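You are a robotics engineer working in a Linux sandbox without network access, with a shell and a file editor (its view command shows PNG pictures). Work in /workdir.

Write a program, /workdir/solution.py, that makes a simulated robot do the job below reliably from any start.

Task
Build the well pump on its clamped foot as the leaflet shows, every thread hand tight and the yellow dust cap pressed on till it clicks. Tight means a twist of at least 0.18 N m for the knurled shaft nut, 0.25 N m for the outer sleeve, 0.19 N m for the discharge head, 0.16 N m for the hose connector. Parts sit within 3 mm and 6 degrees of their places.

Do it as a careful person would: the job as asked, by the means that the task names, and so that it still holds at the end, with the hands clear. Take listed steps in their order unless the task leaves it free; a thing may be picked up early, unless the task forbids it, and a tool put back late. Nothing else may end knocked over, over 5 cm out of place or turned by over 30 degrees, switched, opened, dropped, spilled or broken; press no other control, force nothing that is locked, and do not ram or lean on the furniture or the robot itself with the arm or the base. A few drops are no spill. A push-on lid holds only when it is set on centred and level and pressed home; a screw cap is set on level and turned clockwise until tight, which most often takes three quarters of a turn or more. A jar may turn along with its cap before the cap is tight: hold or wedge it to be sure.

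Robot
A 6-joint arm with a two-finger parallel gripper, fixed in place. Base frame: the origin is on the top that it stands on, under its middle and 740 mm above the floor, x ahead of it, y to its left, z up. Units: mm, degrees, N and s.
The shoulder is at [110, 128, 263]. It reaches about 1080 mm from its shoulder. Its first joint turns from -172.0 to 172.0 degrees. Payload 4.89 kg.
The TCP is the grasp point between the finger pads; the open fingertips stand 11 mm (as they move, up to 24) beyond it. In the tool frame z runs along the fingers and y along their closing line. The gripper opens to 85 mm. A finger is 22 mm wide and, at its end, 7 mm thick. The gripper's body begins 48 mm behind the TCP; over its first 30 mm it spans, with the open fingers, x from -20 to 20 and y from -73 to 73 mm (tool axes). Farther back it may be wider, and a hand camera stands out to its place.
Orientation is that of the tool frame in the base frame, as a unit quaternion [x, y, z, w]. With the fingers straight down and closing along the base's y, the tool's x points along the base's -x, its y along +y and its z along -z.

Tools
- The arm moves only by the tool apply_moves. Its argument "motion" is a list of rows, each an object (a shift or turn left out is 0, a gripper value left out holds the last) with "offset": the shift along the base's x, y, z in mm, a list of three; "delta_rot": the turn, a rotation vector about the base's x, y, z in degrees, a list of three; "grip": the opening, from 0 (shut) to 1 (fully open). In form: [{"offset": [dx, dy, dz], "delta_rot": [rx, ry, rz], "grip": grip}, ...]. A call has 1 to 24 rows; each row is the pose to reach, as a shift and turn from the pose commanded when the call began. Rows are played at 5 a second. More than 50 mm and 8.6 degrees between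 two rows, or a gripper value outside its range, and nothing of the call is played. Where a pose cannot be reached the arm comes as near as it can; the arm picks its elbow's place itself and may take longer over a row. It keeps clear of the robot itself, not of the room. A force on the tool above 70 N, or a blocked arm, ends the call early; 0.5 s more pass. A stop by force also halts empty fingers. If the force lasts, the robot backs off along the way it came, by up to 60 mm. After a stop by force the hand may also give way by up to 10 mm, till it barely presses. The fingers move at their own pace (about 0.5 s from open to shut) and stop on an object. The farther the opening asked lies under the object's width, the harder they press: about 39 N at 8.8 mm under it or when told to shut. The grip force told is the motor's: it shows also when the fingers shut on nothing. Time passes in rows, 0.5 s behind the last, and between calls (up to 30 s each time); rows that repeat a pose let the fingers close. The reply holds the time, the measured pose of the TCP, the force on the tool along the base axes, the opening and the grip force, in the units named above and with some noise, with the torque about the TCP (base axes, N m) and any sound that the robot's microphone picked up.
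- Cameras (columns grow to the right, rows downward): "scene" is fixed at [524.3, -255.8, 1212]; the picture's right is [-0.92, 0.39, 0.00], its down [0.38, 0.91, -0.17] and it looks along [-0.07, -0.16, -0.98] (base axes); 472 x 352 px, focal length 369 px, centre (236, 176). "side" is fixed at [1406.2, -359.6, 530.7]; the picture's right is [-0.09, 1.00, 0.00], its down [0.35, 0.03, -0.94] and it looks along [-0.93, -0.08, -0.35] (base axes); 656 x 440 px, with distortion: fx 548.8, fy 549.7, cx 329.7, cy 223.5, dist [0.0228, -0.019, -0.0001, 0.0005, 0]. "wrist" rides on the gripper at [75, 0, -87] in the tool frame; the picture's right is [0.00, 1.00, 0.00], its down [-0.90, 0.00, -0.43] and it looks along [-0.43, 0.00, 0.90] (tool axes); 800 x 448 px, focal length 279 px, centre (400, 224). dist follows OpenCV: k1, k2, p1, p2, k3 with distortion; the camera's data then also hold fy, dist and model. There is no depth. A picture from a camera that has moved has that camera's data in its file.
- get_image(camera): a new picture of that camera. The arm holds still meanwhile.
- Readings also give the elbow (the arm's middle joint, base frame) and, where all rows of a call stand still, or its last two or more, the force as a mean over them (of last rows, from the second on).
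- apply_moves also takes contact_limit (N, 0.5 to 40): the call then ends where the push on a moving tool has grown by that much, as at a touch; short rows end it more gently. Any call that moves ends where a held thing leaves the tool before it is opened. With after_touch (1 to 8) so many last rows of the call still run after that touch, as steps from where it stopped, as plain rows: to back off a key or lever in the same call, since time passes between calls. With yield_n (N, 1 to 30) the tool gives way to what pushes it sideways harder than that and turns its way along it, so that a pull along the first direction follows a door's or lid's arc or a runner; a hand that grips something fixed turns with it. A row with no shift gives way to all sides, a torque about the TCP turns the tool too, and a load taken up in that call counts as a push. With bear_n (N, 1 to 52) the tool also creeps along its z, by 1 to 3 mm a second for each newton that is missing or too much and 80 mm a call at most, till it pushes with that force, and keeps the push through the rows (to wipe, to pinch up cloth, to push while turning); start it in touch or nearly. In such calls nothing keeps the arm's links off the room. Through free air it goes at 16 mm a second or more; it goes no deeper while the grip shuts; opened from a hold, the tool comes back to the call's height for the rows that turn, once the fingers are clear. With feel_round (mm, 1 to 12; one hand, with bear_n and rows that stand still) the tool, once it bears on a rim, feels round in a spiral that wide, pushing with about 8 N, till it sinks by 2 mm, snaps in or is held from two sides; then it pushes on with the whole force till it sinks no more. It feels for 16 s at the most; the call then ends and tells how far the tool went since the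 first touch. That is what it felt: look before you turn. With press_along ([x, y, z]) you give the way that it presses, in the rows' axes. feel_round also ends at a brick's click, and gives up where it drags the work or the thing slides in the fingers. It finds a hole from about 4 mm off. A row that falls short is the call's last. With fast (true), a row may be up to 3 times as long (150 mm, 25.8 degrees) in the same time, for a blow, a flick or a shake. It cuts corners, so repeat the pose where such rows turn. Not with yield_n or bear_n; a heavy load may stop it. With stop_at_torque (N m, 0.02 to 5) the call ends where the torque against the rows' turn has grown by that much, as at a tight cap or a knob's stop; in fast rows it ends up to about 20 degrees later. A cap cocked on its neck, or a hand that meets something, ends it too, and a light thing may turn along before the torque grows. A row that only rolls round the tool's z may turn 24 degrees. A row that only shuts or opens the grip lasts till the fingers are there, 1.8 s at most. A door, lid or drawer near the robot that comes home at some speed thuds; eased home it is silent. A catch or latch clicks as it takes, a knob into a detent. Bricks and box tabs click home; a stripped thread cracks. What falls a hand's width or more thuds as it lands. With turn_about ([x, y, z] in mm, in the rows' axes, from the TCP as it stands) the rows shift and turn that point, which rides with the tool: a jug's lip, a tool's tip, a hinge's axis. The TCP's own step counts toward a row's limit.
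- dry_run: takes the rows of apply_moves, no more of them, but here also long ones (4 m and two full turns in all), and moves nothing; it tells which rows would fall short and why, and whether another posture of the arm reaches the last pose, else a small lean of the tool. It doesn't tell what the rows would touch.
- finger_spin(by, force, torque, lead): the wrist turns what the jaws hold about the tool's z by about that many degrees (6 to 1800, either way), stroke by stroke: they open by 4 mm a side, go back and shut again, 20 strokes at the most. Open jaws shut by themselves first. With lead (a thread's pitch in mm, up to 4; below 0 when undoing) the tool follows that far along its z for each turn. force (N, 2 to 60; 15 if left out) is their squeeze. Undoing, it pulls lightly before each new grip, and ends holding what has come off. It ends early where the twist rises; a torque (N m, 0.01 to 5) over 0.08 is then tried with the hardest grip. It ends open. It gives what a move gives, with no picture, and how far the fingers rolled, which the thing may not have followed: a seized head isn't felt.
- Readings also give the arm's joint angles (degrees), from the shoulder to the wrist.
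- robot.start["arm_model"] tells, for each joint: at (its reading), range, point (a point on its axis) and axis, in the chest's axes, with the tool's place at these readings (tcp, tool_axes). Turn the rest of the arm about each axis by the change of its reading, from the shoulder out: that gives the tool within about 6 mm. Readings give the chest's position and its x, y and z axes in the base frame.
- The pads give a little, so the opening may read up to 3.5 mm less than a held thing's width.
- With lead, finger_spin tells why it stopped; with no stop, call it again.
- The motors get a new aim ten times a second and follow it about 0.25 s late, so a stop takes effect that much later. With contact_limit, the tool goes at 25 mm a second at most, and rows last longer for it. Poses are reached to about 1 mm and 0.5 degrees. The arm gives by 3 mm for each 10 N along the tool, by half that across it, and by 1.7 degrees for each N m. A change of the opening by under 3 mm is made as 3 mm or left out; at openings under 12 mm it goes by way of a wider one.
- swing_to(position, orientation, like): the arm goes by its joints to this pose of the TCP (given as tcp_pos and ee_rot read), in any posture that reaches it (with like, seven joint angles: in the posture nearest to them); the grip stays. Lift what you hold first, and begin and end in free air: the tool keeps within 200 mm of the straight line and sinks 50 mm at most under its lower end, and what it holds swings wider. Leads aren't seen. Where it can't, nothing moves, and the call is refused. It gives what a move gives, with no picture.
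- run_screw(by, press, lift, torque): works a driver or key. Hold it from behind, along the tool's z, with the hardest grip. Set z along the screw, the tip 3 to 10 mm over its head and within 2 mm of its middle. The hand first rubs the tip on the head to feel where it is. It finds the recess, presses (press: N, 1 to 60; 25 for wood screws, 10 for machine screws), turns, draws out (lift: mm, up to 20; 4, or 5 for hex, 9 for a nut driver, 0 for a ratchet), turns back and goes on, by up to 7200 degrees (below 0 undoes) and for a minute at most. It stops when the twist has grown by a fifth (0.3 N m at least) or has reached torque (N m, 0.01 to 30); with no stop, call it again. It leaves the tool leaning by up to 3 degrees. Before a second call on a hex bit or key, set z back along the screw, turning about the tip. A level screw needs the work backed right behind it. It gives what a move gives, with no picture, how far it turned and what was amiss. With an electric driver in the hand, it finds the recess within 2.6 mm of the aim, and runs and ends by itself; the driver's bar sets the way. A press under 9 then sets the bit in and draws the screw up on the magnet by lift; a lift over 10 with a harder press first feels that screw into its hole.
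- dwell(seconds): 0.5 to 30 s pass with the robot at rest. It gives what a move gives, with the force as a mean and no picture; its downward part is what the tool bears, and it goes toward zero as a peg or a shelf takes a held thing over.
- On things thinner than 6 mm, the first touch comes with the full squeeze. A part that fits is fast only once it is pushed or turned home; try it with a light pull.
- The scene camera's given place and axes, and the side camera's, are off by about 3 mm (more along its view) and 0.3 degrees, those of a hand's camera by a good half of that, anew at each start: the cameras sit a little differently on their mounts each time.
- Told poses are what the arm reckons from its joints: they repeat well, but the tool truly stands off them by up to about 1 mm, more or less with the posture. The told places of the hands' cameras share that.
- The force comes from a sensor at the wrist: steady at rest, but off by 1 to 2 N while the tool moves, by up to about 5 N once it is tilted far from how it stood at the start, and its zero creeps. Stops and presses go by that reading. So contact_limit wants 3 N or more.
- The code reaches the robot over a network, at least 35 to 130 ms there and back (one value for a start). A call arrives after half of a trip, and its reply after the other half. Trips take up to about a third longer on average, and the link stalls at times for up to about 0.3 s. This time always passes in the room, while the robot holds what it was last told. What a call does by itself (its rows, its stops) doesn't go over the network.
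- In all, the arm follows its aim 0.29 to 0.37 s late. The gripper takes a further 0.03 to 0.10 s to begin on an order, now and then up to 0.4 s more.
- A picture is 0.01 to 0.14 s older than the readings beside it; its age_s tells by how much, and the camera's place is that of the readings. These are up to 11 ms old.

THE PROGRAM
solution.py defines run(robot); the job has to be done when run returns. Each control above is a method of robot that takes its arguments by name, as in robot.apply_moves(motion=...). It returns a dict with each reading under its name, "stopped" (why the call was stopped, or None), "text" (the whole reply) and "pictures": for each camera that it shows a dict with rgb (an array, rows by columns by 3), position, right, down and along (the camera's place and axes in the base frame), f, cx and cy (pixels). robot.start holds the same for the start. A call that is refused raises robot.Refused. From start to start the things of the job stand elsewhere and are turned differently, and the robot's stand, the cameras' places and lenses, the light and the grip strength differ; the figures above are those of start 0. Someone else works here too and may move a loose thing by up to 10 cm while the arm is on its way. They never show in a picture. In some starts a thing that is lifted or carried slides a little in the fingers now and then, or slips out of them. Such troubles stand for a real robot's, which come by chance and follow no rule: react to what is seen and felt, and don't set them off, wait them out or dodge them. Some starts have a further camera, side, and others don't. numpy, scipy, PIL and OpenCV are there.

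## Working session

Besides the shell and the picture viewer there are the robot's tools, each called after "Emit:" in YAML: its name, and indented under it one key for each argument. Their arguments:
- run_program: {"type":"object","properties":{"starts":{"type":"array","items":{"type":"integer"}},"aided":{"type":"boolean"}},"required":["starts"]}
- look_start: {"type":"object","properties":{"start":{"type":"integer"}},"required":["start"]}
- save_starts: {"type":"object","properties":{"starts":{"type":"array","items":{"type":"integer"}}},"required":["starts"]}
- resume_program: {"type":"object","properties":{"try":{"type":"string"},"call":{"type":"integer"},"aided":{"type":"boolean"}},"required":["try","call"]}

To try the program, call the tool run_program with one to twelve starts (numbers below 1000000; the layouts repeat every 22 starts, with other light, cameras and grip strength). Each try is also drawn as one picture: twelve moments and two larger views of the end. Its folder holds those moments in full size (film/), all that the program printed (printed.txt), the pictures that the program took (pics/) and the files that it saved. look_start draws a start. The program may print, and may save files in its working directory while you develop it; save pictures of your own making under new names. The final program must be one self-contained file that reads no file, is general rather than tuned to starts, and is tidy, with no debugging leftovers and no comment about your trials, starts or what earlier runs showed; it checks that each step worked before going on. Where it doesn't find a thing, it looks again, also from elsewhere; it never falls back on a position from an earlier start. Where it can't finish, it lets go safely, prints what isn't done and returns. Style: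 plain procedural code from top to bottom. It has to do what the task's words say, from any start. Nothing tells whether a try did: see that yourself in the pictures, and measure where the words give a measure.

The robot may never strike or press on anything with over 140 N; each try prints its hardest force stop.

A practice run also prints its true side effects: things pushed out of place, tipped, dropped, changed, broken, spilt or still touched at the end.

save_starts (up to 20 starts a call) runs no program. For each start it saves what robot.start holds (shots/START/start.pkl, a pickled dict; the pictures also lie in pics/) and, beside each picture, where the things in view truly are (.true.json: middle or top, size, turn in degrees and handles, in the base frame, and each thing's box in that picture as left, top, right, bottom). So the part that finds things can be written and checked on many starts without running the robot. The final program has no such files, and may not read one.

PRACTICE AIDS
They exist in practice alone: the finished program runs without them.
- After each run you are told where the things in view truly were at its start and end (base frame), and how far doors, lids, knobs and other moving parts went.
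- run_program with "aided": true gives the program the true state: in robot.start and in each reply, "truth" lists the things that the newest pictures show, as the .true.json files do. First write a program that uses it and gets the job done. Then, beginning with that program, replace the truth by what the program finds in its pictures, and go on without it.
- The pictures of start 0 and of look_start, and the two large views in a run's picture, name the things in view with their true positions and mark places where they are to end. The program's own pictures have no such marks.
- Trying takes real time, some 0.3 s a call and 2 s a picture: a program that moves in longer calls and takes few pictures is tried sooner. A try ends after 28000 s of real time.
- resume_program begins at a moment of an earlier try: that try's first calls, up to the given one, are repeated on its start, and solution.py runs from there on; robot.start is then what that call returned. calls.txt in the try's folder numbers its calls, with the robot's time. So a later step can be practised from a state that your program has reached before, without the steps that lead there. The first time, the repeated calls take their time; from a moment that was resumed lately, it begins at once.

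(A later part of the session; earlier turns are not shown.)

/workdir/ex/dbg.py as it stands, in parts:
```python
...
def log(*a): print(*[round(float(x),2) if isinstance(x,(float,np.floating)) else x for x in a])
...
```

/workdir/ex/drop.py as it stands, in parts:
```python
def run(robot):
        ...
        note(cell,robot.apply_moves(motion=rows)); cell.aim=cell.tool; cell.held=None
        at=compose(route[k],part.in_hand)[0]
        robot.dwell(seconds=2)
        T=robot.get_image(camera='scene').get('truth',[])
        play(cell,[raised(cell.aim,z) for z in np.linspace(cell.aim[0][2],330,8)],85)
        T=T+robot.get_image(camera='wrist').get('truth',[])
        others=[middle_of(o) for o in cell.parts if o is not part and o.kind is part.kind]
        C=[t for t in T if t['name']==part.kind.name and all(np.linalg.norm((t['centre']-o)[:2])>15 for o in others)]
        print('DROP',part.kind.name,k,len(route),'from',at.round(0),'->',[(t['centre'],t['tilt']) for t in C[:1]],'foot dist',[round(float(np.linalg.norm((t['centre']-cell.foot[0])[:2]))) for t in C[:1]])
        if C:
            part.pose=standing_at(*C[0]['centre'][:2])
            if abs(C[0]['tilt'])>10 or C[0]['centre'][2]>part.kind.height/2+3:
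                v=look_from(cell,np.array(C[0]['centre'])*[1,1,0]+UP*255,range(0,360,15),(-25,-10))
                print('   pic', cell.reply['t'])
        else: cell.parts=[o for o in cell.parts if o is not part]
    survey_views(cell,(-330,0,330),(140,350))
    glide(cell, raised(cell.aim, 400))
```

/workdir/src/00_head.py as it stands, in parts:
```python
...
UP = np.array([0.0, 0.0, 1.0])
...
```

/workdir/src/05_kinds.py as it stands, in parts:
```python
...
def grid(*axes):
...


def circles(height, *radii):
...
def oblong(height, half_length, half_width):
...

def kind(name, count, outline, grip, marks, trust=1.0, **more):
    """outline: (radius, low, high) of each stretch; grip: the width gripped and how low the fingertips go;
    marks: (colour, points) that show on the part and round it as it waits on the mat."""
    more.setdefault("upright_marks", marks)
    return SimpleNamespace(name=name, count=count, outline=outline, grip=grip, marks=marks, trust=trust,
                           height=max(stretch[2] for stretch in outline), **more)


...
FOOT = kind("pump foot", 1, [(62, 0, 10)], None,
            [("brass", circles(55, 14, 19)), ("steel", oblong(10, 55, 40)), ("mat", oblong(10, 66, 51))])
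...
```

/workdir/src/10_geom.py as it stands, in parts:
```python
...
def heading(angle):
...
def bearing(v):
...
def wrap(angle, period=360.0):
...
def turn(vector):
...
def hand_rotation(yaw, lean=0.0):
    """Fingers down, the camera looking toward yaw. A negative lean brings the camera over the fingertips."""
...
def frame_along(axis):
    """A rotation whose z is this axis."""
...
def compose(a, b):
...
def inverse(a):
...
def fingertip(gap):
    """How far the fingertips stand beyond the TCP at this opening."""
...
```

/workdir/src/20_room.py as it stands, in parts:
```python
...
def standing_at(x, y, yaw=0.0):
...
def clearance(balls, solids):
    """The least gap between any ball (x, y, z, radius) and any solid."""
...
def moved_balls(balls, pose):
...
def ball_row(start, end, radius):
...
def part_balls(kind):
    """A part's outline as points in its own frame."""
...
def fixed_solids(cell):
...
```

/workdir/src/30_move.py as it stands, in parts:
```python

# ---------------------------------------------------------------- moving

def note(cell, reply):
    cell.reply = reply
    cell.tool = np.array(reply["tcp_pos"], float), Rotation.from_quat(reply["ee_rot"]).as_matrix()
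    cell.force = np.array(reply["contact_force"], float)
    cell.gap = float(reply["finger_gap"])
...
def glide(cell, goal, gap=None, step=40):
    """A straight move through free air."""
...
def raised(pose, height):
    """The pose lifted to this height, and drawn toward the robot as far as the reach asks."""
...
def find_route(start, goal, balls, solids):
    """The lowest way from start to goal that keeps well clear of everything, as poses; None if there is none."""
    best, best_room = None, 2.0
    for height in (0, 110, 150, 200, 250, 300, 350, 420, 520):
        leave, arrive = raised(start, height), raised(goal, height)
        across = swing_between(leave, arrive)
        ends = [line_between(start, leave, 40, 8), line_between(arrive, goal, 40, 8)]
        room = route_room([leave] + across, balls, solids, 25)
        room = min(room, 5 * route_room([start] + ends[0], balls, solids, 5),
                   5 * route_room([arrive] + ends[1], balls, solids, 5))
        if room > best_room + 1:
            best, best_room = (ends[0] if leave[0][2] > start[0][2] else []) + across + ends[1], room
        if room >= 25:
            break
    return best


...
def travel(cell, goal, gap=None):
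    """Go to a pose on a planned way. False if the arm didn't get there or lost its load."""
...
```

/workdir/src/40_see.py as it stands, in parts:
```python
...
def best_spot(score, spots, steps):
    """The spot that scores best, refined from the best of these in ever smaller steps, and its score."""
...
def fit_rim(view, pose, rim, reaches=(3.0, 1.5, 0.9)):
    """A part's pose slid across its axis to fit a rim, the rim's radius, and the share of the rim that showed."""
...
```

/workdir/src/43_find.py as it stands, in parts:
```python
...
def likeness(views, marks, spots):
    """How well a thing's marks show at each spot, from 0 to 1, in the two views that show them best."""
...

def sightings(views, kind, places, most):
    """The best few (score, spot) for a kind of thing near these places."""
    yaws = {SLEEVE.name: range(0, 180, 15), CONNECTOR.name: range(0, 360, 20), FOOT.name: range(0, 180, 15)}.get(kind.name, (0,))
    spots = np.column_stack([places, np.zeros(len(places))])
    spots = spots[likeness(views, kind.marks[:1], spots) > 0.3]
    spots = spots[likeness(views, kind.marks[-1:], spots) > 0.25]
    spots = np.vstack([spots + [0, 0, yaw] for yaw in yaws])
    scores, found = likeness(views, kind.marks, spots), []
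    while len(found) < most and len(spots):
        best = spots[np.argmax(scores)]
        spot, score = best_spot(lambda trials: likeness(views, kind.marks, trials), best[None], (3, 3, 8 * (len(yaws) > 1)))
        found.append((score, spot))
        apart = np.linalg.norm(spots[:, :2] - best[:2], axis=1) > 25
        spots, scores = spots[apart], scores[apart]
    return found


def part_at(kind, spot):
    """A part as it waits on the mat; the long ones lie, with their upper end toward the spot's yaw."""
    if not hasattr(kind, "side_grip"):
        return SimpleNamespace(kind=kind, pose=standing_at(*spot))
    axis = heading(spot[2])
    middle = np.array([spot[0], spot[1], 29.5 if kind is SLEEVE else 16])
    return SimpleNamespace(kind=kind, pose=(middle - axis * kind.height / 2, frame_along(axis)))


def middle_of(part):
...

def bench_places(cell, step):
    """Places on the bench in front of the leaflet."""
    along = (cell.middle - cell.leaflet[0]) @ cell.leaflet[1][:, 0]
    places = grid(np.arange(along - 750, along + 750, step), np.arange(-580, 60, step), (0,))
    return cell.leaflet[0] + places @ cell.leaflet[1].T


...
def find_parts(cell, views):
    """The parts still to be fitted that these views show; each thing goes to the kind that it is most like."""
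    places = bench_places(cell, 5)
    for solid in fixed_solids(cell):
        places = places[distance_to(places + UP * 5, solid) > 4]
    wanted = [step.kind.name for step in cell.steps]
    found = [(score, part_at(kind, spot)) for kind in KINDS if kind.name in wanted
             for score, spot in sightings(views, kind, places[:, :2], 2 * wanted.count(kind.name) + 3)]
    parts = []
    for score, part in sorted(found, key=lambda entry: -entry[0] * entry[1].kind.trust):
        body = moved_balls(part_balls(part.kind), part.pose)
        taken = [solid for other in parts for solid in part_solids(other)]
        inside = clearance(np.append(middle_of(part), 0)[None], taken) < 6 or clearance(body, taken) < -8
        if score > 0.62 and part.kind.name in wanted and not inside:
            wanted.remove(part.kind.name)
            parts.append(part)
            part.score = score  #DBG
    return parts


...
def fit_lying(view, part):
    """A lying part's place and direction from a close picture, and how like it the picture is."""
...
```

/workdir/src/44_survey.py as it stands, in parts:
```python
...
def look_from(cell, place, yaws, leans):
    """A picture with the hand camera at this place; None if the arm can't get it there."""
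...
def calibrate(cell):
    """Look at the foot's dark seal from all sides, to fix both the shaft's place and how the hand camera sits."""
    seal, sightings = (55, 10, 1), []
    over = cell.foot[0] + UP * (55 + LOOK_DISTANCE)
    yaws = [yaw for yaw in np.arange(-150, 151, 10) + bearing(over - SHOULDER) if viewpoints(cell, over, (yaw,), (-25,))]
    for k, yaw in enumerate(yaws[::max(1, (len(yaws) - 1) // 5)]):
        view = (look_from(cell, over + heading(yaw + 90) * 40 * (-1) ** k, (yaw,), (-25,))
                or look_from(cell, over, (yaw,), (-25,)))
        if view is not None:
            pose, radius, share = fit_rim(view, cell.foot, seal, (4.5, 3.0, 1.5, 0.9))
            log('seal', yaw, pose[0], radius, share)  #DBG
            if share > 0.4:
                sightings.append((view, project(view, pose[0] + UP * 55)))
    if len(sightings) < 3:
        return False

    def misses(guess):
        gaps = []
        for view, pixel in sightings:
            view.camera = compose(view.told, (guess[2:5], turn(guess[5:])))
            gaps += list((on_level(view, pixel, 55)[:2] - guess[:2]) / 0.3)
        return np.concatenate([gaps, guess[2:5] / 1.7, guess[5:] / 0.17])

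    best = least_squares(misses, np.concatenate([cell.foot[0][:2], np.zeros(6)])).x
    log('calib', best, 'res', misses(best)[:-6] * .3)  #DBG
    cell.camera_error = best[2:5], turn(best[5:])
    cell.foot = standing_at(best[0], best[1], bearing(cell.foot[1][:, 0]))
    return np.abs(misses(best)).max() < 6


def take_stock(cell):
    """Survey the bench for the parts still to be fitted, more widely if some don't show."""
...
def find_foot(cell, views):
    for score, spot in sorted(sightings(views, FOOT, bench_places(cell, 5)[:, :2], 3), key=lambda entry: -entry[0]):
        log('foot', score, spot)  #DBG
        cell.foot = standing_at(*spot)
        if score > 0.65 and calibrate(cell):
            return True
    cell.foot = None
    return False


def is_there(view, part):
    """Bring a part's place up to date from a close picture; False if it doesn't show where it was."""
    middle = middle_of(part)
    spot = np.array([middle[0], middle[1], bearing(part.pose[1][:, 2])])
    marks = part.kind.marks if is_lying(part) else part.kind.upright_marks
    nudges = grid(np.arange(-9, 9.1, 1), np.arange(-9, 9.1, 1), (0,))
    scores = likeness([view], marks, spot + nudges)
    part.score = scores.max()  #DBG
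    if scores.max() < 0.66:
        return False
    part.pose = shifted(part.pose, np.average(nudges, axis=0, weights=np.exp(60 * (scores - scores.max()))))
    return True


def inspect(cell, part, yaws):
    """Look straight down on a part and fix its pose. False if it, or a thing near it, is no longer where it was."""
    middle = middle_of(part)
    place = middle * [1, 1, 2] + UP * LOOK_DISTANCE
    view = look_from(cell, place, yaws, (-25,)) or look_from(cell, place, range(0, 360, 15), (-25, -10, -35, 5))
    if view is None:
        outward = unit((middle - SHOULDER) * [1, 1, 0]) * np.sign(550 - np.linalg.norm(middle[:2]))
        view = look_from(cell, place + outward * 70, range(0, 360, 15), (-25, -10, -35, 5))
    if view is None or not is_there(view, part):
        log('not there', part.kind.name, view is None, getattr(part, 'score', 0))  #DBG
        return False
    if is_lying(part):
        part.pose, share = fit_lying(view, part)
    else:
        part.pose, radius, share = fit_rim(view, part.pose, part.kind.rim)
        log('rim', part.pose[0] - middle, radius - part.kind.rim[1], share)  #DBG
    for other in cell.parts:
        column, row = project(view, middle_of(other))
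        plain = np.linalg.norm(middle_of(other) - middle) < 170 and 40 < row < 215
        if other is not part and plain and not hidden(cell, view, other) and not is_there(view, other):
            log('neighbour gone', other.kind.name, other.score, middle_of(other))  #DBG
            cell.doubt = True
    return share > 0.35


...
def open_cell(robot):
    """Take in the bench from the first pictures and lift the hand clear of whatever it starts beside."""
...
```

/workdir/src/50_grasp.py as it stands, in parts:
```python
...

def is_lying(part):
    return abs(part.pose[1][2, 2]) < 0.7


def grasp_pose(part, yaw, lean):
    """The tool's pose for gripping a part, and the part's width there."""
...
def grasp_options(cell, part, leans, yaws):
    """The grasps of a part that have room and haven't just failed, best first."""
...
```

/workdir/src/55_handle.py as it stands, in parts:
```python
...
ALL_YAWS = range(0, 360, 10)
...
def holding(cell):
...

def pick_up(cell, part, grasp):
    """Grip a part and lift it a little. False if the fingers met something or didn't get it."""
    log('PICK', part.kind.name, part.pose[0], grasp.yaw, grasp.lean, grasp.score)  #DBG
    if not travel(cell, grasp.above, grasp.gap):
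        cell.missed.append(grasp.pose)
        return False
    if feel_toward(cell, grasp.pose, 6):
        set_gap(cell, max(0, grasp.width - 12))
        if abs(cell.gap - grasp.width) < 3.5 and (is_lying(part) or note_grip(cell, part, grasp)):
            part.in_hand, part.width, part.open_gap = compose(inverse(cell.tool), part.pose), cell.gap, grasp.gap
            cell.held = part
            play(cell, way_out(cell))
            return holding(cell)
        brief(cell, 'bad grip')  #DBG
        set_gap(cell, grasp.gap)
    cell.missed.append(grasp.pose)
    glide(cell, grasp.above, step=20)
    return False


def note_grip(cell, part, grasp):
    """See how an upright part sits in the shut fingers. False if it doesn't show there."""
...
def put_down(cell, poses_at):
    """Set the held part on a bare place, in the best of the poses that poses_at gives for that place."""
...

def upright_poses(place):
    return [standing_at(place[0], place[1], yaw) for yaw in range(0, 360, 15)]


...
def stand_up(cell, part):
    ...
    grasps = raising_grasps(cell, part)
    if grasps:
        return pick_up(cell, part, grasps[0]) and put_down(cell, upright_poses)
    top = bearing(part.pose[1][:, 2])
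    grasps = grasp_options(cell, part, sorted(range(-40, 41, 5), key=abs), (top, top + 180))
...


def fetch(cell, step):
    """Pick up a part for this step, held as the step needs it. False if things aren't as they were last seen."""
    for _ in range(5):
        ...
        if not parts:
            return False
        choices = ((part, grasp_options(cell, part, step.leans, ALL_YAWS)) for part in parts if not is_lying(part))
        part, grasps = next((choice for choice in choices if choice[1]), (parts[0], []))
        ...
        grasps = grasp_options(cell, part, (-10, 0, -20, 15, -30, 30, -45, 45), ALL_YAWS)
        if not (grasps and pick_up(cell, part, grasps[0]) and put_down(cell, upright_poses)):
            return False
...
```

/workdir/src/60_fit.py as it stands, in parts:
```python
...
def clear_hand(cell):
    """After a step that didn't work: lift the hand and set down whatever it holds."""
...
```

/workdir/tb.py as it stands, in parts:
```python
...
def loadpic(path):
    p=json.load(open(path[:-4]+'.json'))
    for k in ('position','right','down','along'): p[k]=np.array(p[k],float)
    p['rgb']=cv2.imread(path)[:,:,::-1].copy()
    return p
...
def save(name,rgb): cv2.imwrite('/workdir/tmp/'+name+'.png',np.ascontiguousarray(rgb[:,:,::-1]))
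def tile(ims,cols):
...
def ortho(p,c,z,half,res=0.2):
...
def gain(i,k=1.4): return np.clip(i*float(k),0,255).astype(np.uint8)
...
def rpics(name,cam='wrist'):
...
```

```bash
cd /workdir; grep -h -E "^DROP" runs/033_*/printed.txt | grep -v -- "-> \[\] " | sed 's/foot dist//' | cut -c1-120; grep -h calib runs/033_*/printed.txt | cut -c1-200; grep -c seal runs/033_*/printed.txt
```

```text
DROP knurled shaft nut 13 22 from [ 122. -459.  276.] -> [([189.0, -404.0, 5.0], 0)]  [89]
DROP stage impeller 2 5 from [  86. -434.  140.] -> [([86.0, -483.0, 10.0], 164)]  [74]
DROP diffuser bowl 5 8 from [ 131. -431.  174.] -> [([169.0, -497.0, 10.0], 180)]  [111]
DROP strainer ring 3 10 from [ 120. -292.  172.] -> [([120.0, -292.0, 11.0], 0)]  [120]
DROP diffuser bowl 8 10 from [ 100. -410.  174.] -> [([138.0, -507.0, 21.0], 28)]  [104]
DROP discharge head 9 14 from [ 138. -402.  260.] -> [([164.0, -382.0, 27.0], 2)]  [70]
DROP valve poppet 7 12 from [ 206. -337.  209.] -> [([255.0, -311.0, 9.0], 103)]  [184]
DROP shaft bush 6 17 from [ 117. -665.  226.] -> [([137.0, -844.0, 9.0], 0)]  [436]
DROP stage impeller 6 9 from [  88. -452.  164.] -> [([113.0, -523.0, 19.0], 55)]  [114]
DROP stage impeller 5 15 from [ 181. -668.  185.] -> [([184.0, -688.0, 5.0], 0)]  [290]
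DROP bearing spider 1 16 from [  20. -737.  113.] -> [([19.0, -738.0, 6.0], 0)]  [338]
DROP diffuser bowl 8 16 from [ 188. -602.  194.] -> [([205.0, -623.0, 10.0], 0)]  [237]
DROP diffuser bowl 8 22 from [ 163. -690.  334.] -> [([166.0, -702.0, 16.0], 15)]  [299]
DROP stage impeller 4 20 from [   1. -817.  223.] -> [([-66.0, -435.0, 5.0], 0)]  [168]
DROP diffuser bowl 18 21 from [ 431. -219.  224.] -> [([538.0, -145.0, 26.0], 90)]  [130]
DROP stage impeller 5 13 from [ 349. -264.  222.] -> [([333.0, -270.0, 5.0], 0)]  [111]
DROP shaft bush 8 14 from [ 488. -203.  209.] -> [([599.0, -123.0, 11.0], 71)]  [193]
DROP valve poppet 4 9 from [ 414. -100.  206.] -> [([379.0, -52.0, 9.0], 103)]  [175]
DROP diffuser bowl 1 11 from [ 546. -322.  119.] -> [([546.0, -328.0, 10.0], 0)]  [158]
DROP knurled shaft nut 1 9 from [ 587. -235.  113.] -> [([588.0, -237.0, 5.0], 0)]  [158]
DROP bearing spider 8 12 from [ 477. -288.  183.] -> [([486.0, -303.0, 6.0], 0)]  [101]
DROP stage impeller 9 16 from [ 532. -308.  241.] -> [([472.0, -356.0, 5.0], 0)]  [143]
DROP stage impeller 1 14 from [ 720. -264.  112.] -> [([722.0, -265.0, 5.0], 0)]  [294]
DROP diffuser bowl 14 18 from [ 488. -264.  189.] -> [([559.0, -120.0, 10.0], 180)]  [161]
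DROP strainer ring 2 16 from [ 595. -531.  141.] -> [([595.0, -533.0, 11.0], 0)]  [354]
DROP stage impeller 3 21 from [ 820. -386.  189.] -> [([823.0, -390.0, 5.0], 0)]  [428]
DROP diffuser bowl 9 19 from [ 598. -479.  194.] -> [([744.0, -287.0, 17.0], 159)]  [320]
DROP strainer ring 15 22 from [ 314. -360.  212.] -> [([335.0, -318.0, 11.0], 180)]  [98]
DROP diffuser bowl 9 11 from [ 300. -409.  196.] -> [([301.0, -409.0, 64.0], 0)]  [1]
DROP stage impeller 7 10 from [ 300. -409.  224.] -> [([216.0, -467.0, 5.0], 180)]  [102]
DROP stage impeller 2 11 from [ 418. -468.  154.] -> [([417.0, -469.0, 5.0], 0)]  [132]
DROP diffuser bowl 2 15 from [ 307. -575.  154.] -> [([294.0, -570.0, 10.0], 0)]  [161]
DROP valve poppet 3 10 from [ 325. -200.  205.] -> [([319.0, -172.0, 9.0], 103)]  [238]
DROP stage impeller 6 10 from [ 545. -100.  225.] -> [([582.0, -104.0, 11.0], 16)]  [72]
DROP knurled shaft nut 6 14 from [ 443. -137.  226.] -> [([432.0, -143.0, 5.0], 0)]  [90]
DROP valve poppet 1 8 from [613. -26. 127.] -> [([613.0, -27.0, 17.0], 0)]  [126]
DROP strainer ring 8 11 from [ 510. -100.  221.] -> [([688.0, -323.0, 24.0], 31)]  [285]
DROP stage impeller 7 11 from [526. -62. 223.] -> [([583.0, -74.0, 15.0], 6)]  [77]
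DROP bearing spider 7 21 from [ 581. -247.  217.] -> [([589.0, -256.0, 6.0], 0)]  [175]
DROP diffuser bowl 3 13 from [718. -60. 189.] -> [([730.0, -55.0, 10.0], 0)]  [224]
DROP diffuser bowl 2 14 from [ 725. -180.  154.] -> [([726.0, -181.0, 10.0], 0)]  [230]
DROP diffuser bowl 9 13 from [583. -75. 182.] -> [([595.0, -65.0, 22.0], 32)]  [91]
DROP stage impeller 11 17 from [ 638. -113.  192.] -> [([599.0, -90.0, 5.0], 0)]  [89]
DROP stage impeller 3 18 from [864. -47. 188.] -> [([891.0, -40.0, 5.0], 180)]  [385]
DROP diffuser bowl 14 21 from [ 679. -116.  240.] -> [([725.0, -130.0, 10.0], 0)]  [217]
DROP knurled shaft nut 4 15 from [ 352. -393.  224.] -> [([351.0, -393.0, 5.0], 0)]  [71]
DROP stage impeller 2 10 from [ 549. -196.  154.] -> [([548.0, -197.0, 5.0], 0)]  [100]
DROP valve poppet 3 8 from [ 348. -109.  204.] -> [([375.0, -115.0, 9.0], 103)]  [92]
DROP strainer ring 4 10 from [ 439. -271.  221.] -> [([438.0, -271.0, 11.0], 0)]  [123]
DROP diffuser bowl 4 12 from [ 636. -135.  224.] -> [([725.0, -151.0, 10.0], 180)]  [265]
DROP knurled shaft nut 8 12 from [ 466. -112.  224.] -> [([472.0, -5.0, 5.0], 180)]  [145]
calib [ 100.24 -410.05    1.3     0.77    1.67   -0.03    0.05    0.08] res [ 0.11 -0.01  0.03  0.33 -0.08 -0.3  -0.01 -0.22  0.04  0.03 -0.1   0.17]
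calib [ 431.27 -218.66   -1.21   -1.14    0.6     0.04   -0.05    0.06] res [ 0.04 -0.01 -0.09  0.32  0.16 -0.29  0.07  0.16 -0.03 -0.14 -0.15 -0.05]
calib [ 299.62 -409.42    0.28   -1.44    2.56    0.06    0.01   -0.04] res [ 0.17 -0.02 -0.2  -0.09 -0.06 -0.07  0.02  0.27  0.08 -0.09 -0.01  0.01]
calib [510.38 -99.63  -0.14   1.67   0.01  -0.07  -0.01   0.03] res [-0.04 -0.    0.22 -0.02  0.02 -0.05 -0.16 -0.1  -0.05 -0.05  0.02  0.22]
calib [ 290.22 -430.44   -0.5     1.91    0.31   -0.08   -0.02    0.05] res [ 0.05  0.13 -0.04 -0.08  0.04 -0.01 -0.06  0.02  0.    0.09  0.   -0.15]
calib [ 459.99 -149.51    1.47   -0.11    0.07    0.      0.06    0.09] res [-0.22  0.06  0.18  0.27  0.08 -0.04  0.11 -0.18 -0.06 -0.06 -0.1  -0.05]
runs/033_start12/printed.txt:6
runs/033_start19/printed.txt:6
runs/033_start20/printed.txt:6
runs/033_start21/printed.txt:6
runs/033_start3/printed.txt:6
runs/033_start5/printed.txt:6
```

```bash
cd /workdir; ls runs/033_start19 runs/033_start19/pics | head -20; cat runs/033_start19/pics/$(ls runs/033_start19/pics | grep json | tail -1) | head -c 1500; cat > tmp/d1.py <<'E'
from tb import *
import re
ims=[]
for s in (12,19,20,21,5):
    P=rpics('033_start%d'%s)
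    L=open('runs/033_start%d/printed.txt'%s).read().split('\n')
    for a,b in zip(L,L[1:]):
        if a.startswith('DROP') and b.startswith('   pic'):
            m=re.search(r'\[\(\[(.*?)\], (\d+)\)',a); c=np.array(eval(m.group(1))); 
            Q=[p for p in P if np.linalg.norm((p['position']-c)[:2])<4 and abs(p['position'][2]-255)<4]
            if Q:
                im=gain(ortho(Q[0],c,c[2],40,0.4),1.3); cv2.putText(im,a.split()[2][:8]+' '+m.group(2),(2,14),0,.5,(255,255,0)); ims.append(im)
save('d1',tile(ims,6))
E
python3 tmp/d1.py
```

```text
runs/033_start19:
calls.txt
film
film.png
inhand.pkl
pics
printed.txt
solution.py

runs/033_start19/pics:
000_scene.json
000_scene.png
000_side.json
000_side.png
000_wrist.json
000_wrist.png
006_wrist.json
006_wrist.png
010_wrist.json
010_wrist.png
{"position": [469.4, 40.7, 450.2], "right": [0.5855, -0.8107, -0.0015], "down": [-0.7813, -0.5647, 0.2661], "along": [-0.2165, -0.1547, -0.9639], "f": 279.1, "cx": 400.0, "cy": 224.0, "age_s": 0.025}
```

View /workdir/tmp/d1.png

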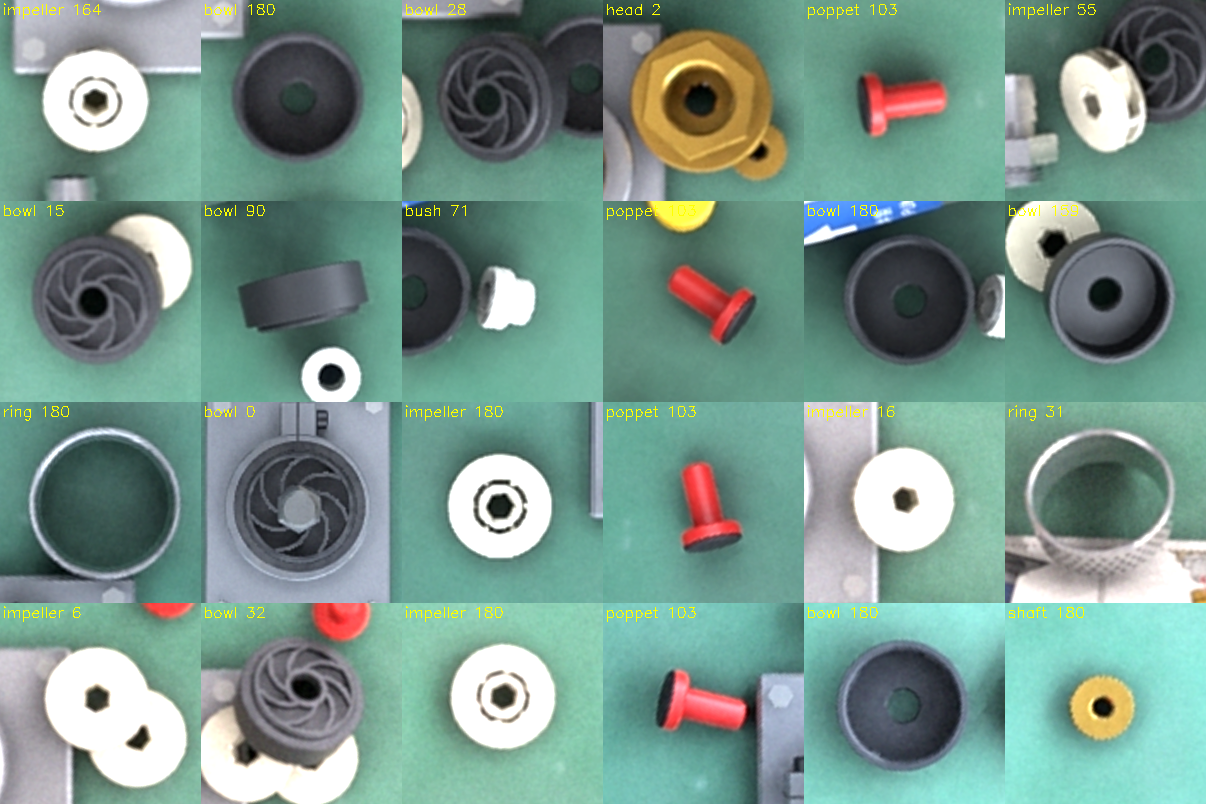

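```bash
cd /workdir; cp -r src tmp/src_032; python3 - <<'E'
def sub(p,a,b):
    s=open(p).read(); assert s.count(a)==1,(p,a,s.count(a)); open(p,'w').write(s.replace(a,b))
k='src/05_kinds.py'
s=open(k).read()
i=s.index('def kind(')
s=s[:i]+'''def kind(name, outline, grip, side_grip, marks, rim, lies=False, steepest=115, trust=1.0, upright_marks=None):
    """What is known of a kind of part.

    outline: (radius, low, high) of each stretch along its axis
    grip: the width gripped as it stands, and how low the fingertips go
    side_grip: the width gripped as it lies, where along its axis, and how far past the axis the fingertips go
    marks: (colour, points) that show on the part and round it as it waits on the mat, its own colour first
    rim: (height, radius, how the colour changes outward) of a sharp circle seen from above
    steepest: the most that the hand's lean and the part's tilt may add up to when it is stood up
    """
    return SimpleNamespace(name=name, outline=outline, grip=grip, side_grip=side_grip, marks=marks, rim=rim, lies=lies,
                           steepest=steepest, trust=trust, upright_marks=upright_marks or marks, colour=marks[0][0],
                           height=outline[-1][2])


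RING = kind("strainer ring", [(29, 0, 22)], (58, 6), (58, 11, 9),
            [("solid", circles(22, 28)), ("mat", circles(0, 6, 14)), ("mat", circles(22, 35, 38))], (22, 28.4, -1))
IMPELLER = kind("stage impeller", [(20, 0, 10.5)], (40, 1.5), (40, 5, 10),
                [("white", circles(10, 10, 17.5)), ("mat", circles(10, 23.5, 28))], (10, 19.9, -1))
BOWL = kind("diffuser bowl", [(25.5, 0, 20)], (51, 3), (51, 10, 9),
            [("dark", circles(20, 10, 17, 24)), ("mat", circles(18, 28.5, 34))], (20, 6.2, 1))
SPIDER = kind("bearing spider", [(25.5, 0, 12)], (51, 1.5), (51, 6, 10),
              [("gleam", circles(12, 10.5, 23.5)), ("dim", circles(12, 3, 17)), ("mat", circles(12, 30, 34))],
              (12, 25.1, -1))
BUSH = kind("shaft bush", [(12, 0, 18)], (24, 11), (24, 14, 8),
            [("white", circles(18, 9)), ("dim", circles(18, 1.5)), ("mat", circles(16, 17, 21))], (18, 5.7, 1),
            steepest=55)
NUT = kind("knurled shaft nut", [(13, 0, 10)], (26, 1.5), (26, 5, 10),
           [("brass", circles(10, 8, 11)), ("dim", circles(10, 1)), ("mat", circles(10, 17, 21))], (10, 4.4, 1))
SLEEVE = kind("outer sleeve", [(30, 0, 124)], (58, 96), (58, 72, 14),
              [("steel", oblong(55, 45, 8)), ("solid", oblong(45, 60, 22)), ("mat", oblong(45, 69, 34))],
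              (124, 28.65, -1), lies=True, steepest=60,
              upright_marks=[("steel", circles(124, 28)), ("mat", circles(124, 35, 39))])
HEAD = kind("discharge head", [(29, 0, 15), (23.5, 15, 35)], (42, 18), (58, 12, 9),
            [("gleam", circles(35, 17)), ("brass", circles(15, 18, 22, 26)), ("mat", circles(15, 35, 40))],
            (35, 13.4, 1), steepest=70)
POPPET = kind("valve poppet", [(12, 0, 6), (6, 6, 33)], (12, 22), (12, 22, 8),
              [("red", circles(33, 2)), ("red", circles(5, 8)), ("mat", circles(5, 16, 20))],
              (4, 11.5, (-1.5, 1.5, 0)), steepest=65)
CONNECTOR = kind("hose connector", [(13, 0, 8), (18.5, 8, 20), (11, 20, 43)], (21, 22), (21, 33, 8),
                 [("steel", grid((-11, -7.5, -4), (-7, 0, 7), (32,))), ("steel", grid((2, 7, 12, 18), (-4, 0, 4), (24,))),
                  ("solid", grid((-19, -16), (-6, 0, 6), (26,))), ("mat", grid((4, 9, 14, 19), (-14, 14), (18,))),
                  ("mat", oblong(20, 27, 24))], (43, 7.6, 1), lies=True, steepest=50, trust=0.85,
                 upright_marks=[("steel", circles(43, 8.5)), ("steel", circles(20, 13.5)), ("mat", circles(20, 22, 26))])
CAP = kind("dust cap", [(14, 0, 17)], (27, 4), (27, 8, 8),
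           [("yellow", circles(17, 1.5)), ("yellow", circles(17, 6, 11)), ("mat", circles(15, 18, 22))],
           (16.5, 13.3, (-1.5, -0.5, 1)), steepest=70)
KINDS = (RING, IMPELLER, BOWL, SPIDER, BUSH, NUT, SLEEVE, HEAD, POPPET, CONNECTOR, CAP)
FOOT_MARKS = [("brass", circles(55, 14, 19)), ("steel", oblong(10, 55, 40)), ("mat", oblong(10, 66, 51))]
'''
open(k,'w').write(s)
f='src/43_find.py'
sub(f,'''def sightings(views, kind, places, most):
    """The best few (score, spot) for a kind of thing near these places."""
    yaws = {SLEEVE.name: range(0, 180, 15), CONNECTOR.name: range(0, 360, 20), FOOT.name: range(0, 180, 15)}.get(kind.name, (0,))
    spots = np.column_stack([places, np.zeros(len(places))])
    spots = spots[likeness(views, kind.marks[:1], spots) > 0.3]
    spots = spots[likeness(views, kind.marks[-1:], spots) > 0.25]
    spots = np.vstack([spots + [0, 0, yaw] for yaw in yaws])
    scores, found = likeness(views, kind.marks, spots), []
    while len(found) < most and len(spots):
        best = spots[np.argmax(scores)]
        spot, score = best_spot(lambda trials: likeness(views, kind.marks, trials), best[None], (3, 3, 8 * (len(yaws) > 1)))
        found.append((score, spot))
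        apart = np.linalg.norm(spots[:, :2] - best[:2], axis=1) > 25
        spots, scores = spots[apart], scores[apart]
    return found
''','''def sightings(views, marks, places, most, yaws=(0,)):
    """The best few (score, spot), best first, for a thing with these marks near these places."""
    spots = places * [1, 1, 0]
    spots = spots[likeness(views, marks[:1], spots) > 0.3]
    spots = spots[likeness(views, marks[-1:], spots) > 0.25]
    spots = np.vstack([spots + [0, 0, yaw] for yaw in yaws])
    scores, found = likeness(views, marks, spots), []
    while len(found) < most and len(spots):
        best = spots[np.argmax(scores)]
        spot, score = best_spot(lambda trials: likeness(views, marks, trials), best[None], (3, 3, 8 * (len(yaws) > 1)))
        found.append((score, spot))
        apart = np.linalg.norm(spots[:, :2] - best[:2], axis=1) > 25
        spots, scores = spots[apart], scores[apart]
    return sorted(found, key=lambda entry: -entry[0])
''')
sub(f,'''    if not hasattr(kind, "side_grip"):
        return SimpleNamespace(kind=kind, pose=standing_at(*spot))''','''    if not kind.lies:
        return SimpleNamespace(kind=kind, pose=standing_at(*spot), settled=True)''')
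sub(f,'''frame_along(axis)))

''','''frame_along(axis)), settled=True)

''')
sub(f,'''    found = [(score, part_at(kind, spot)) for kind in KINDS if kind.name in wanted
             for score, spot in sightings(views, kind, places[:, :2], 2 * wanted.count(kind.name) + 3)]''','''    yaws = {SLEEVE.name: range(0, 180, 15), CONNECTOR.name: range(0, 360, 20)}
    found = [(score, part_at(kind, spot)) for kind in KINDS if kind.name in wanted for score, spot in
             sightings(views, kind.marks, places, 2 * wanted.count(kind.name) + 3, yaws.get(kind.name, (0,)))]''')
sub(f,'''def bench_places(cell, step):''','''def tilt_of(part):
    return np.degrees(np.arccos(np.clip(part.pose[1][2, 2], -1, 1)))


def stands(part):
    """Whether a part stands upright on the mat."""
    return tilt_of(part) < 3 and abs(part.pose[0][2]) < 3


def bench_places(cell, step):''')
f='src/44_survey.py'
sub(f,'''sorted(sightings(views, FOOT, bench_places(cell, 5)[:, :2], 3), key=lambda entry: -entry[0]):''','''sightings(views, FOOT_MARKS, bench_places(cell, 5), 3, range(0, 180, 15)):''')
sub(f,'''part.kind.marks if is_lying(part) else part.kind.upright_marks''','''part.kind.upright_marks if stands(part) else part.kind.marks''')
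sub(f,'''    if is_lying(part):
        part.pose, share = fit_lying(view, part)
    else:
        part.pose, radius, share = fit_rim(view, part.pose, part.kind.rim)
        log('rim', part.pose[0] - middle, radius - part.kind.rim[1], share)  #DBG
''','''    if stands(part):
        part.pose, radius, share = fit_rim(view, standing_at(*part.pose[0][:2]), part.kind.rim)
        log('rim', part.pose[0] - middle, radius - part.kind.rim[1], share)  #DBG
    else:
        part.pose, share = fit_lying(view, part)
''')
sub(f,'''    seal, sightings = (55, 10, 1), []''','''    seal, seen = (55, 10, 1), []''')
sub(f,'sightings.append(','seen.append('); sub(f,'len(sightings)','len(seen)'); sub(f,'pixel in sightings','pixel in seen')
f='src/50_grasp.py'
sub(f,'''def is_lying(part):
    return abs(part.pose[1][2, 2]) < 0.7


''','')
sub(f,'''    if is_lying(part):
        width, along, depth = part.kind.side_grip
        middle = part.pose[0] + part.pose[1][:, 2] * along
        return (middle - axes[:, 2] * (fingertip(width) - depth), axes), width
''','''    if not stands(part):
        width, along, depth = part.kind.side_grip
        tips = part.pose[0] + part.pose[1][:, 2] * along + axes[:, 2] * depth
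        lowest = np.min(moved_balls(part_balls(part.kind), part.pose)[:, 2])
        tips[2] = max(tips[2], max(0, lowest) + 1.5 + 11 * abs(axes[2, 0]))
        return (tips - axes[:, 2] * fingertip(width), axes), width
''')
f='src/55_handle.py'
s=open(f).read()
i=s.index('def upright_poses'); j=s.index('def fetch')
s=s[:i]+'''def resting_poses(part, place, lean):
    """The poses in which a held part touches the mat at this place, with the hand at this lean."""
    poses = []
    for yaw in range(0, 360, 15):
        axes = hand_rotation(yaw, lean) @ part.in_hand[1]
        lowest = np.min(part_balls(part.kind)[:, :3] @ axes[2])
        poses.append((place - axes[:, 2] * [1, 1, 0] * part.kind.height / 2 - UP * lowest, axes))
    return poses


def raising_grasps(cell, part, yaws):
    """Grasps of a lying or fallen part from its upper end, with which the hand can turn it toward upright."""
    tilt = tilt_of(part)
    leans = [lean for lean in range(-70, 36, 5) if lean <= max(-65, part.kind.steepest - tilt + 1)]
    return grasp_options(cell, part, sorted(leans, key=lambda lean: abs(lean + tilt / 2))[:7], yaws)


def put_back(cell):
    """Set the held part down on the mat as it was; one that doesn't stand, so that it can be stood up from there."""
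    part = cell.held

    def handy(pose):
        trial = SimpleNamespace(kind=part.kind, pose=pose)
        return stands(trial) or any(grasp.score > 12 for grasp in raising_grasps(cell, trial, (bearing(pose[1][:, 2]),)))

    return put_down(cell, lambda place: filter(handy, resting_poses(part, place, part.lean)))


def put_upright(cell):
    """Set the held part down as nearly upright as the hand can; a flat part falls the rest of the way."""
    part = cell.held
    ideal = wrap(np.degrees(np.arctan2(-part.in_hand[1][0, 2], -part.in_hand[1][2, 2])) - 90) + 90
    for lean in [ideal] * (ideal < 62) + [lean for lean in (60, 55, 50, 45) if lean < ideal and not part.kind.lies]:
        if holding(cell) and put_down(cell, lambda place: resting_poses(part, place, lean)):
            return True
    return False


def stand_up(cell, part):
    """Turn a lying or fallen part toward upright, or first lay it where the hand can get at its upper end."""
    top, flat = bearing(part.pose[1][:, 2]), abs(tilt_of(part) - 90) > 80
    grasps = raising_grasps(cell, part, ALL_YAWS if flat else (top,))
    if grasps:
        return pick_up(cell, part, grasps) and put_upright(cell)
    grasps = grasp_options(cell, part, sorted(range(-40, 41, 5), key=abs), range(0, 360, 20) if flat else (top, top + 180))
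    return pick_up(cell, part, grasps) and put_back(cell)


'''+s[j:]
open(f,'w').write(s)
sub(f,'''def pick_up(cell, part, grasp):
    """Grip a part and lift it a little. False if the fingers met something or didn't get it."""
    log('PICK', part.kind.name, part.pose[0], grasp.yaw, grasp.lean, grasp.score)  #DBG
    if not travel(cell, grasp.above, grasp.gap):
        cell.missed.append(grasp.pose)
        return False
''','''def pick_up(cell, part, grasps):
    """Grip a part with the best of these grasps that the arm gets to, and lift it a little. False if that failed."""
    for grasp in grasps[:6]:
        log('PICK', part.kind.name, part.pose[0], grasp.yaw, grasp.lean, grasp.score)  #DBG
        if travel(cell, grasp.above, grasp.gap):
            break
        cell.missed.append(grasp.pose)
    else:
        return False
''')
sub(f,'''(is_lying(part) or note_grip(cell, part, grasp)):
            part.in_hand, part.width, part.open_gap = compose(inverse(cell.tool), part.pose), cell.gap, grasp.gap
''','''(not stands(part) or note_grip(cell, part, grasp)):
            part.in_hand = compose(inverse(cell.tool), part.pose)
            part.width, part.open_gap, part.lean = cell.gap, grasp.gap, grasp.lean
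''')
sub(f,'''for part in parts if not is_lying(part))''','''for part in parts if stands(part))''')
sub(f,'''        if is_lying(part):
            if not stand_up''','''        if not stands(part):
            if not stand_up''')
sub(f,'''            return pick_up(cell, part, grasps[0])
''','''            return pick_up(cell, part, grasps)
''')
sub(f,'''        if not (grasps and pick_up(cell, part, grasps[0]) and put_down(cell, upright_poses)):''','''        if not (pick_up(cell, part, grasps) and put_back(cell)):''')
f='src/30_move.py'
sub(f,'''    for height in (0, 110, 150, 200, 250, 300, 350, 420, 520):
        leave, arrive = raised(start, height), raised(goal, height)
''','''    for heights in ROUTE_HEIGHTS:
        leave, arrive = raised(start, heights[0]), raised(goal, heights[1])
''')
sub(f,'''# ---------------------------------------------------------------- moving
''','''# ---------------------------------------------------------------- moving

ROUTE_HEIGHTS = ((0, 0), (110, 110), (150, 150), (110, 250), (200, 200), (150, 300), (250, 250), (300, 300), (350, 350),
                 (420, 420), (520, 520))

''')
E
cat > src/46_fallen.py <<'E'

# ---------------------------------------------------------------- parts that have fallen

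def views_round(cell, middle):
    """Slanting pictures of a place from three sides."""
    views = []
    for side in range(0, 360, 120):
        for way in (side, side + 40, side - 40):
            place = middle * [1, 1, 0] + heading(way) * 130 + UP * 235
            sight = ball_row(middle, place, 15)
            if clearance(sight[sight[:, 2] > 60], fixed_solids(cell)) > 5:
                view = look_from(cell, place, range(way - 90, way + 91, 15), (-25, -15))
                if view is not None:
                    views.append(view)
                    break
    return views
E
cat > ex/flip.py <<'E'

def from_truth(cell,part,near):
    T=[t for t in cell.truth if t['name']==part.kind.name]
    return min(T,key=lambda t:np.linalg.norm(t['centre']-near)) if T else None
def record(cell,part,tag):
    import pickle
    m=middle_of(part)
    top=look_from(cell,m*[1,1,0]+UP*255,range(0,360,15),(-25,-10))
    t=from_truth(cell,part,m)
    if t: m=np.array(t['centre'])
    V=views_round(cell,m)
    pickle.dump(dict(tag=tag,name=part.kind.name,truth=t,middle=m,top=top,views=V,pose=part.pose,others=[(o.kind.name,o.pose) for o in cell.parts if o is not part],foot=cell.foot,scenery=cell.scenery,pump=cell.pump),open('looks.pkl','ab'))
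    print('REC',tag,part.kind.name,t and (t['centre'],t['tilt'],t['yaw']),len(V))
    return t
def run(robot):
    cell = open_cell(robot)
    take_stock(cell)
    done=[]
    for kind in (SPIDER,CAP,BUSH,HEAD,NUT,IMPELLER,BOWL,RING,POPPET):
        part=min([p for p in cell.parts if p.kind is kind],key=lambda p:abs(np.linalg.norm(p.pose[0])-600))
        if not inspect(cell,part,[]):
            take_stock(cell); continue
        record(cell,part,'up')
        # pretend that it is upside down
        part.pose=(part.pose[0]+UP*kind.height,turn([0,180,0]))
        sg=kind.side_grip; ol=kind.outline
        kind.side_grip=(sg[0],kind.height-sg[1],sg[2]); kind.outline=[(r,kind.height-h,kind.height-l) for r,l,h in ol[::-1]]
        for k in range(2):
            ok=stand_up(cell,part); print('stand_up',ok,round(tilt_of(part)),part.pose[0])
            if not ok or tilt_of(part)<150: break
        kind.side_grip=sg; kind.outline=ol
        if not ok:
            if cell.held is not None: clear_hand(cell)
            continue
        t=record(cell,part,'flipped')
        c=np.array(t['centre']) if t else middle_of(part)
        part.pose=standing_at(*c[:2])
    glide(cell, raised(cell.aim, 400))
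E
./mk < ex/flip.py; python3 -c "import solution"
```

```text
(no output)
```

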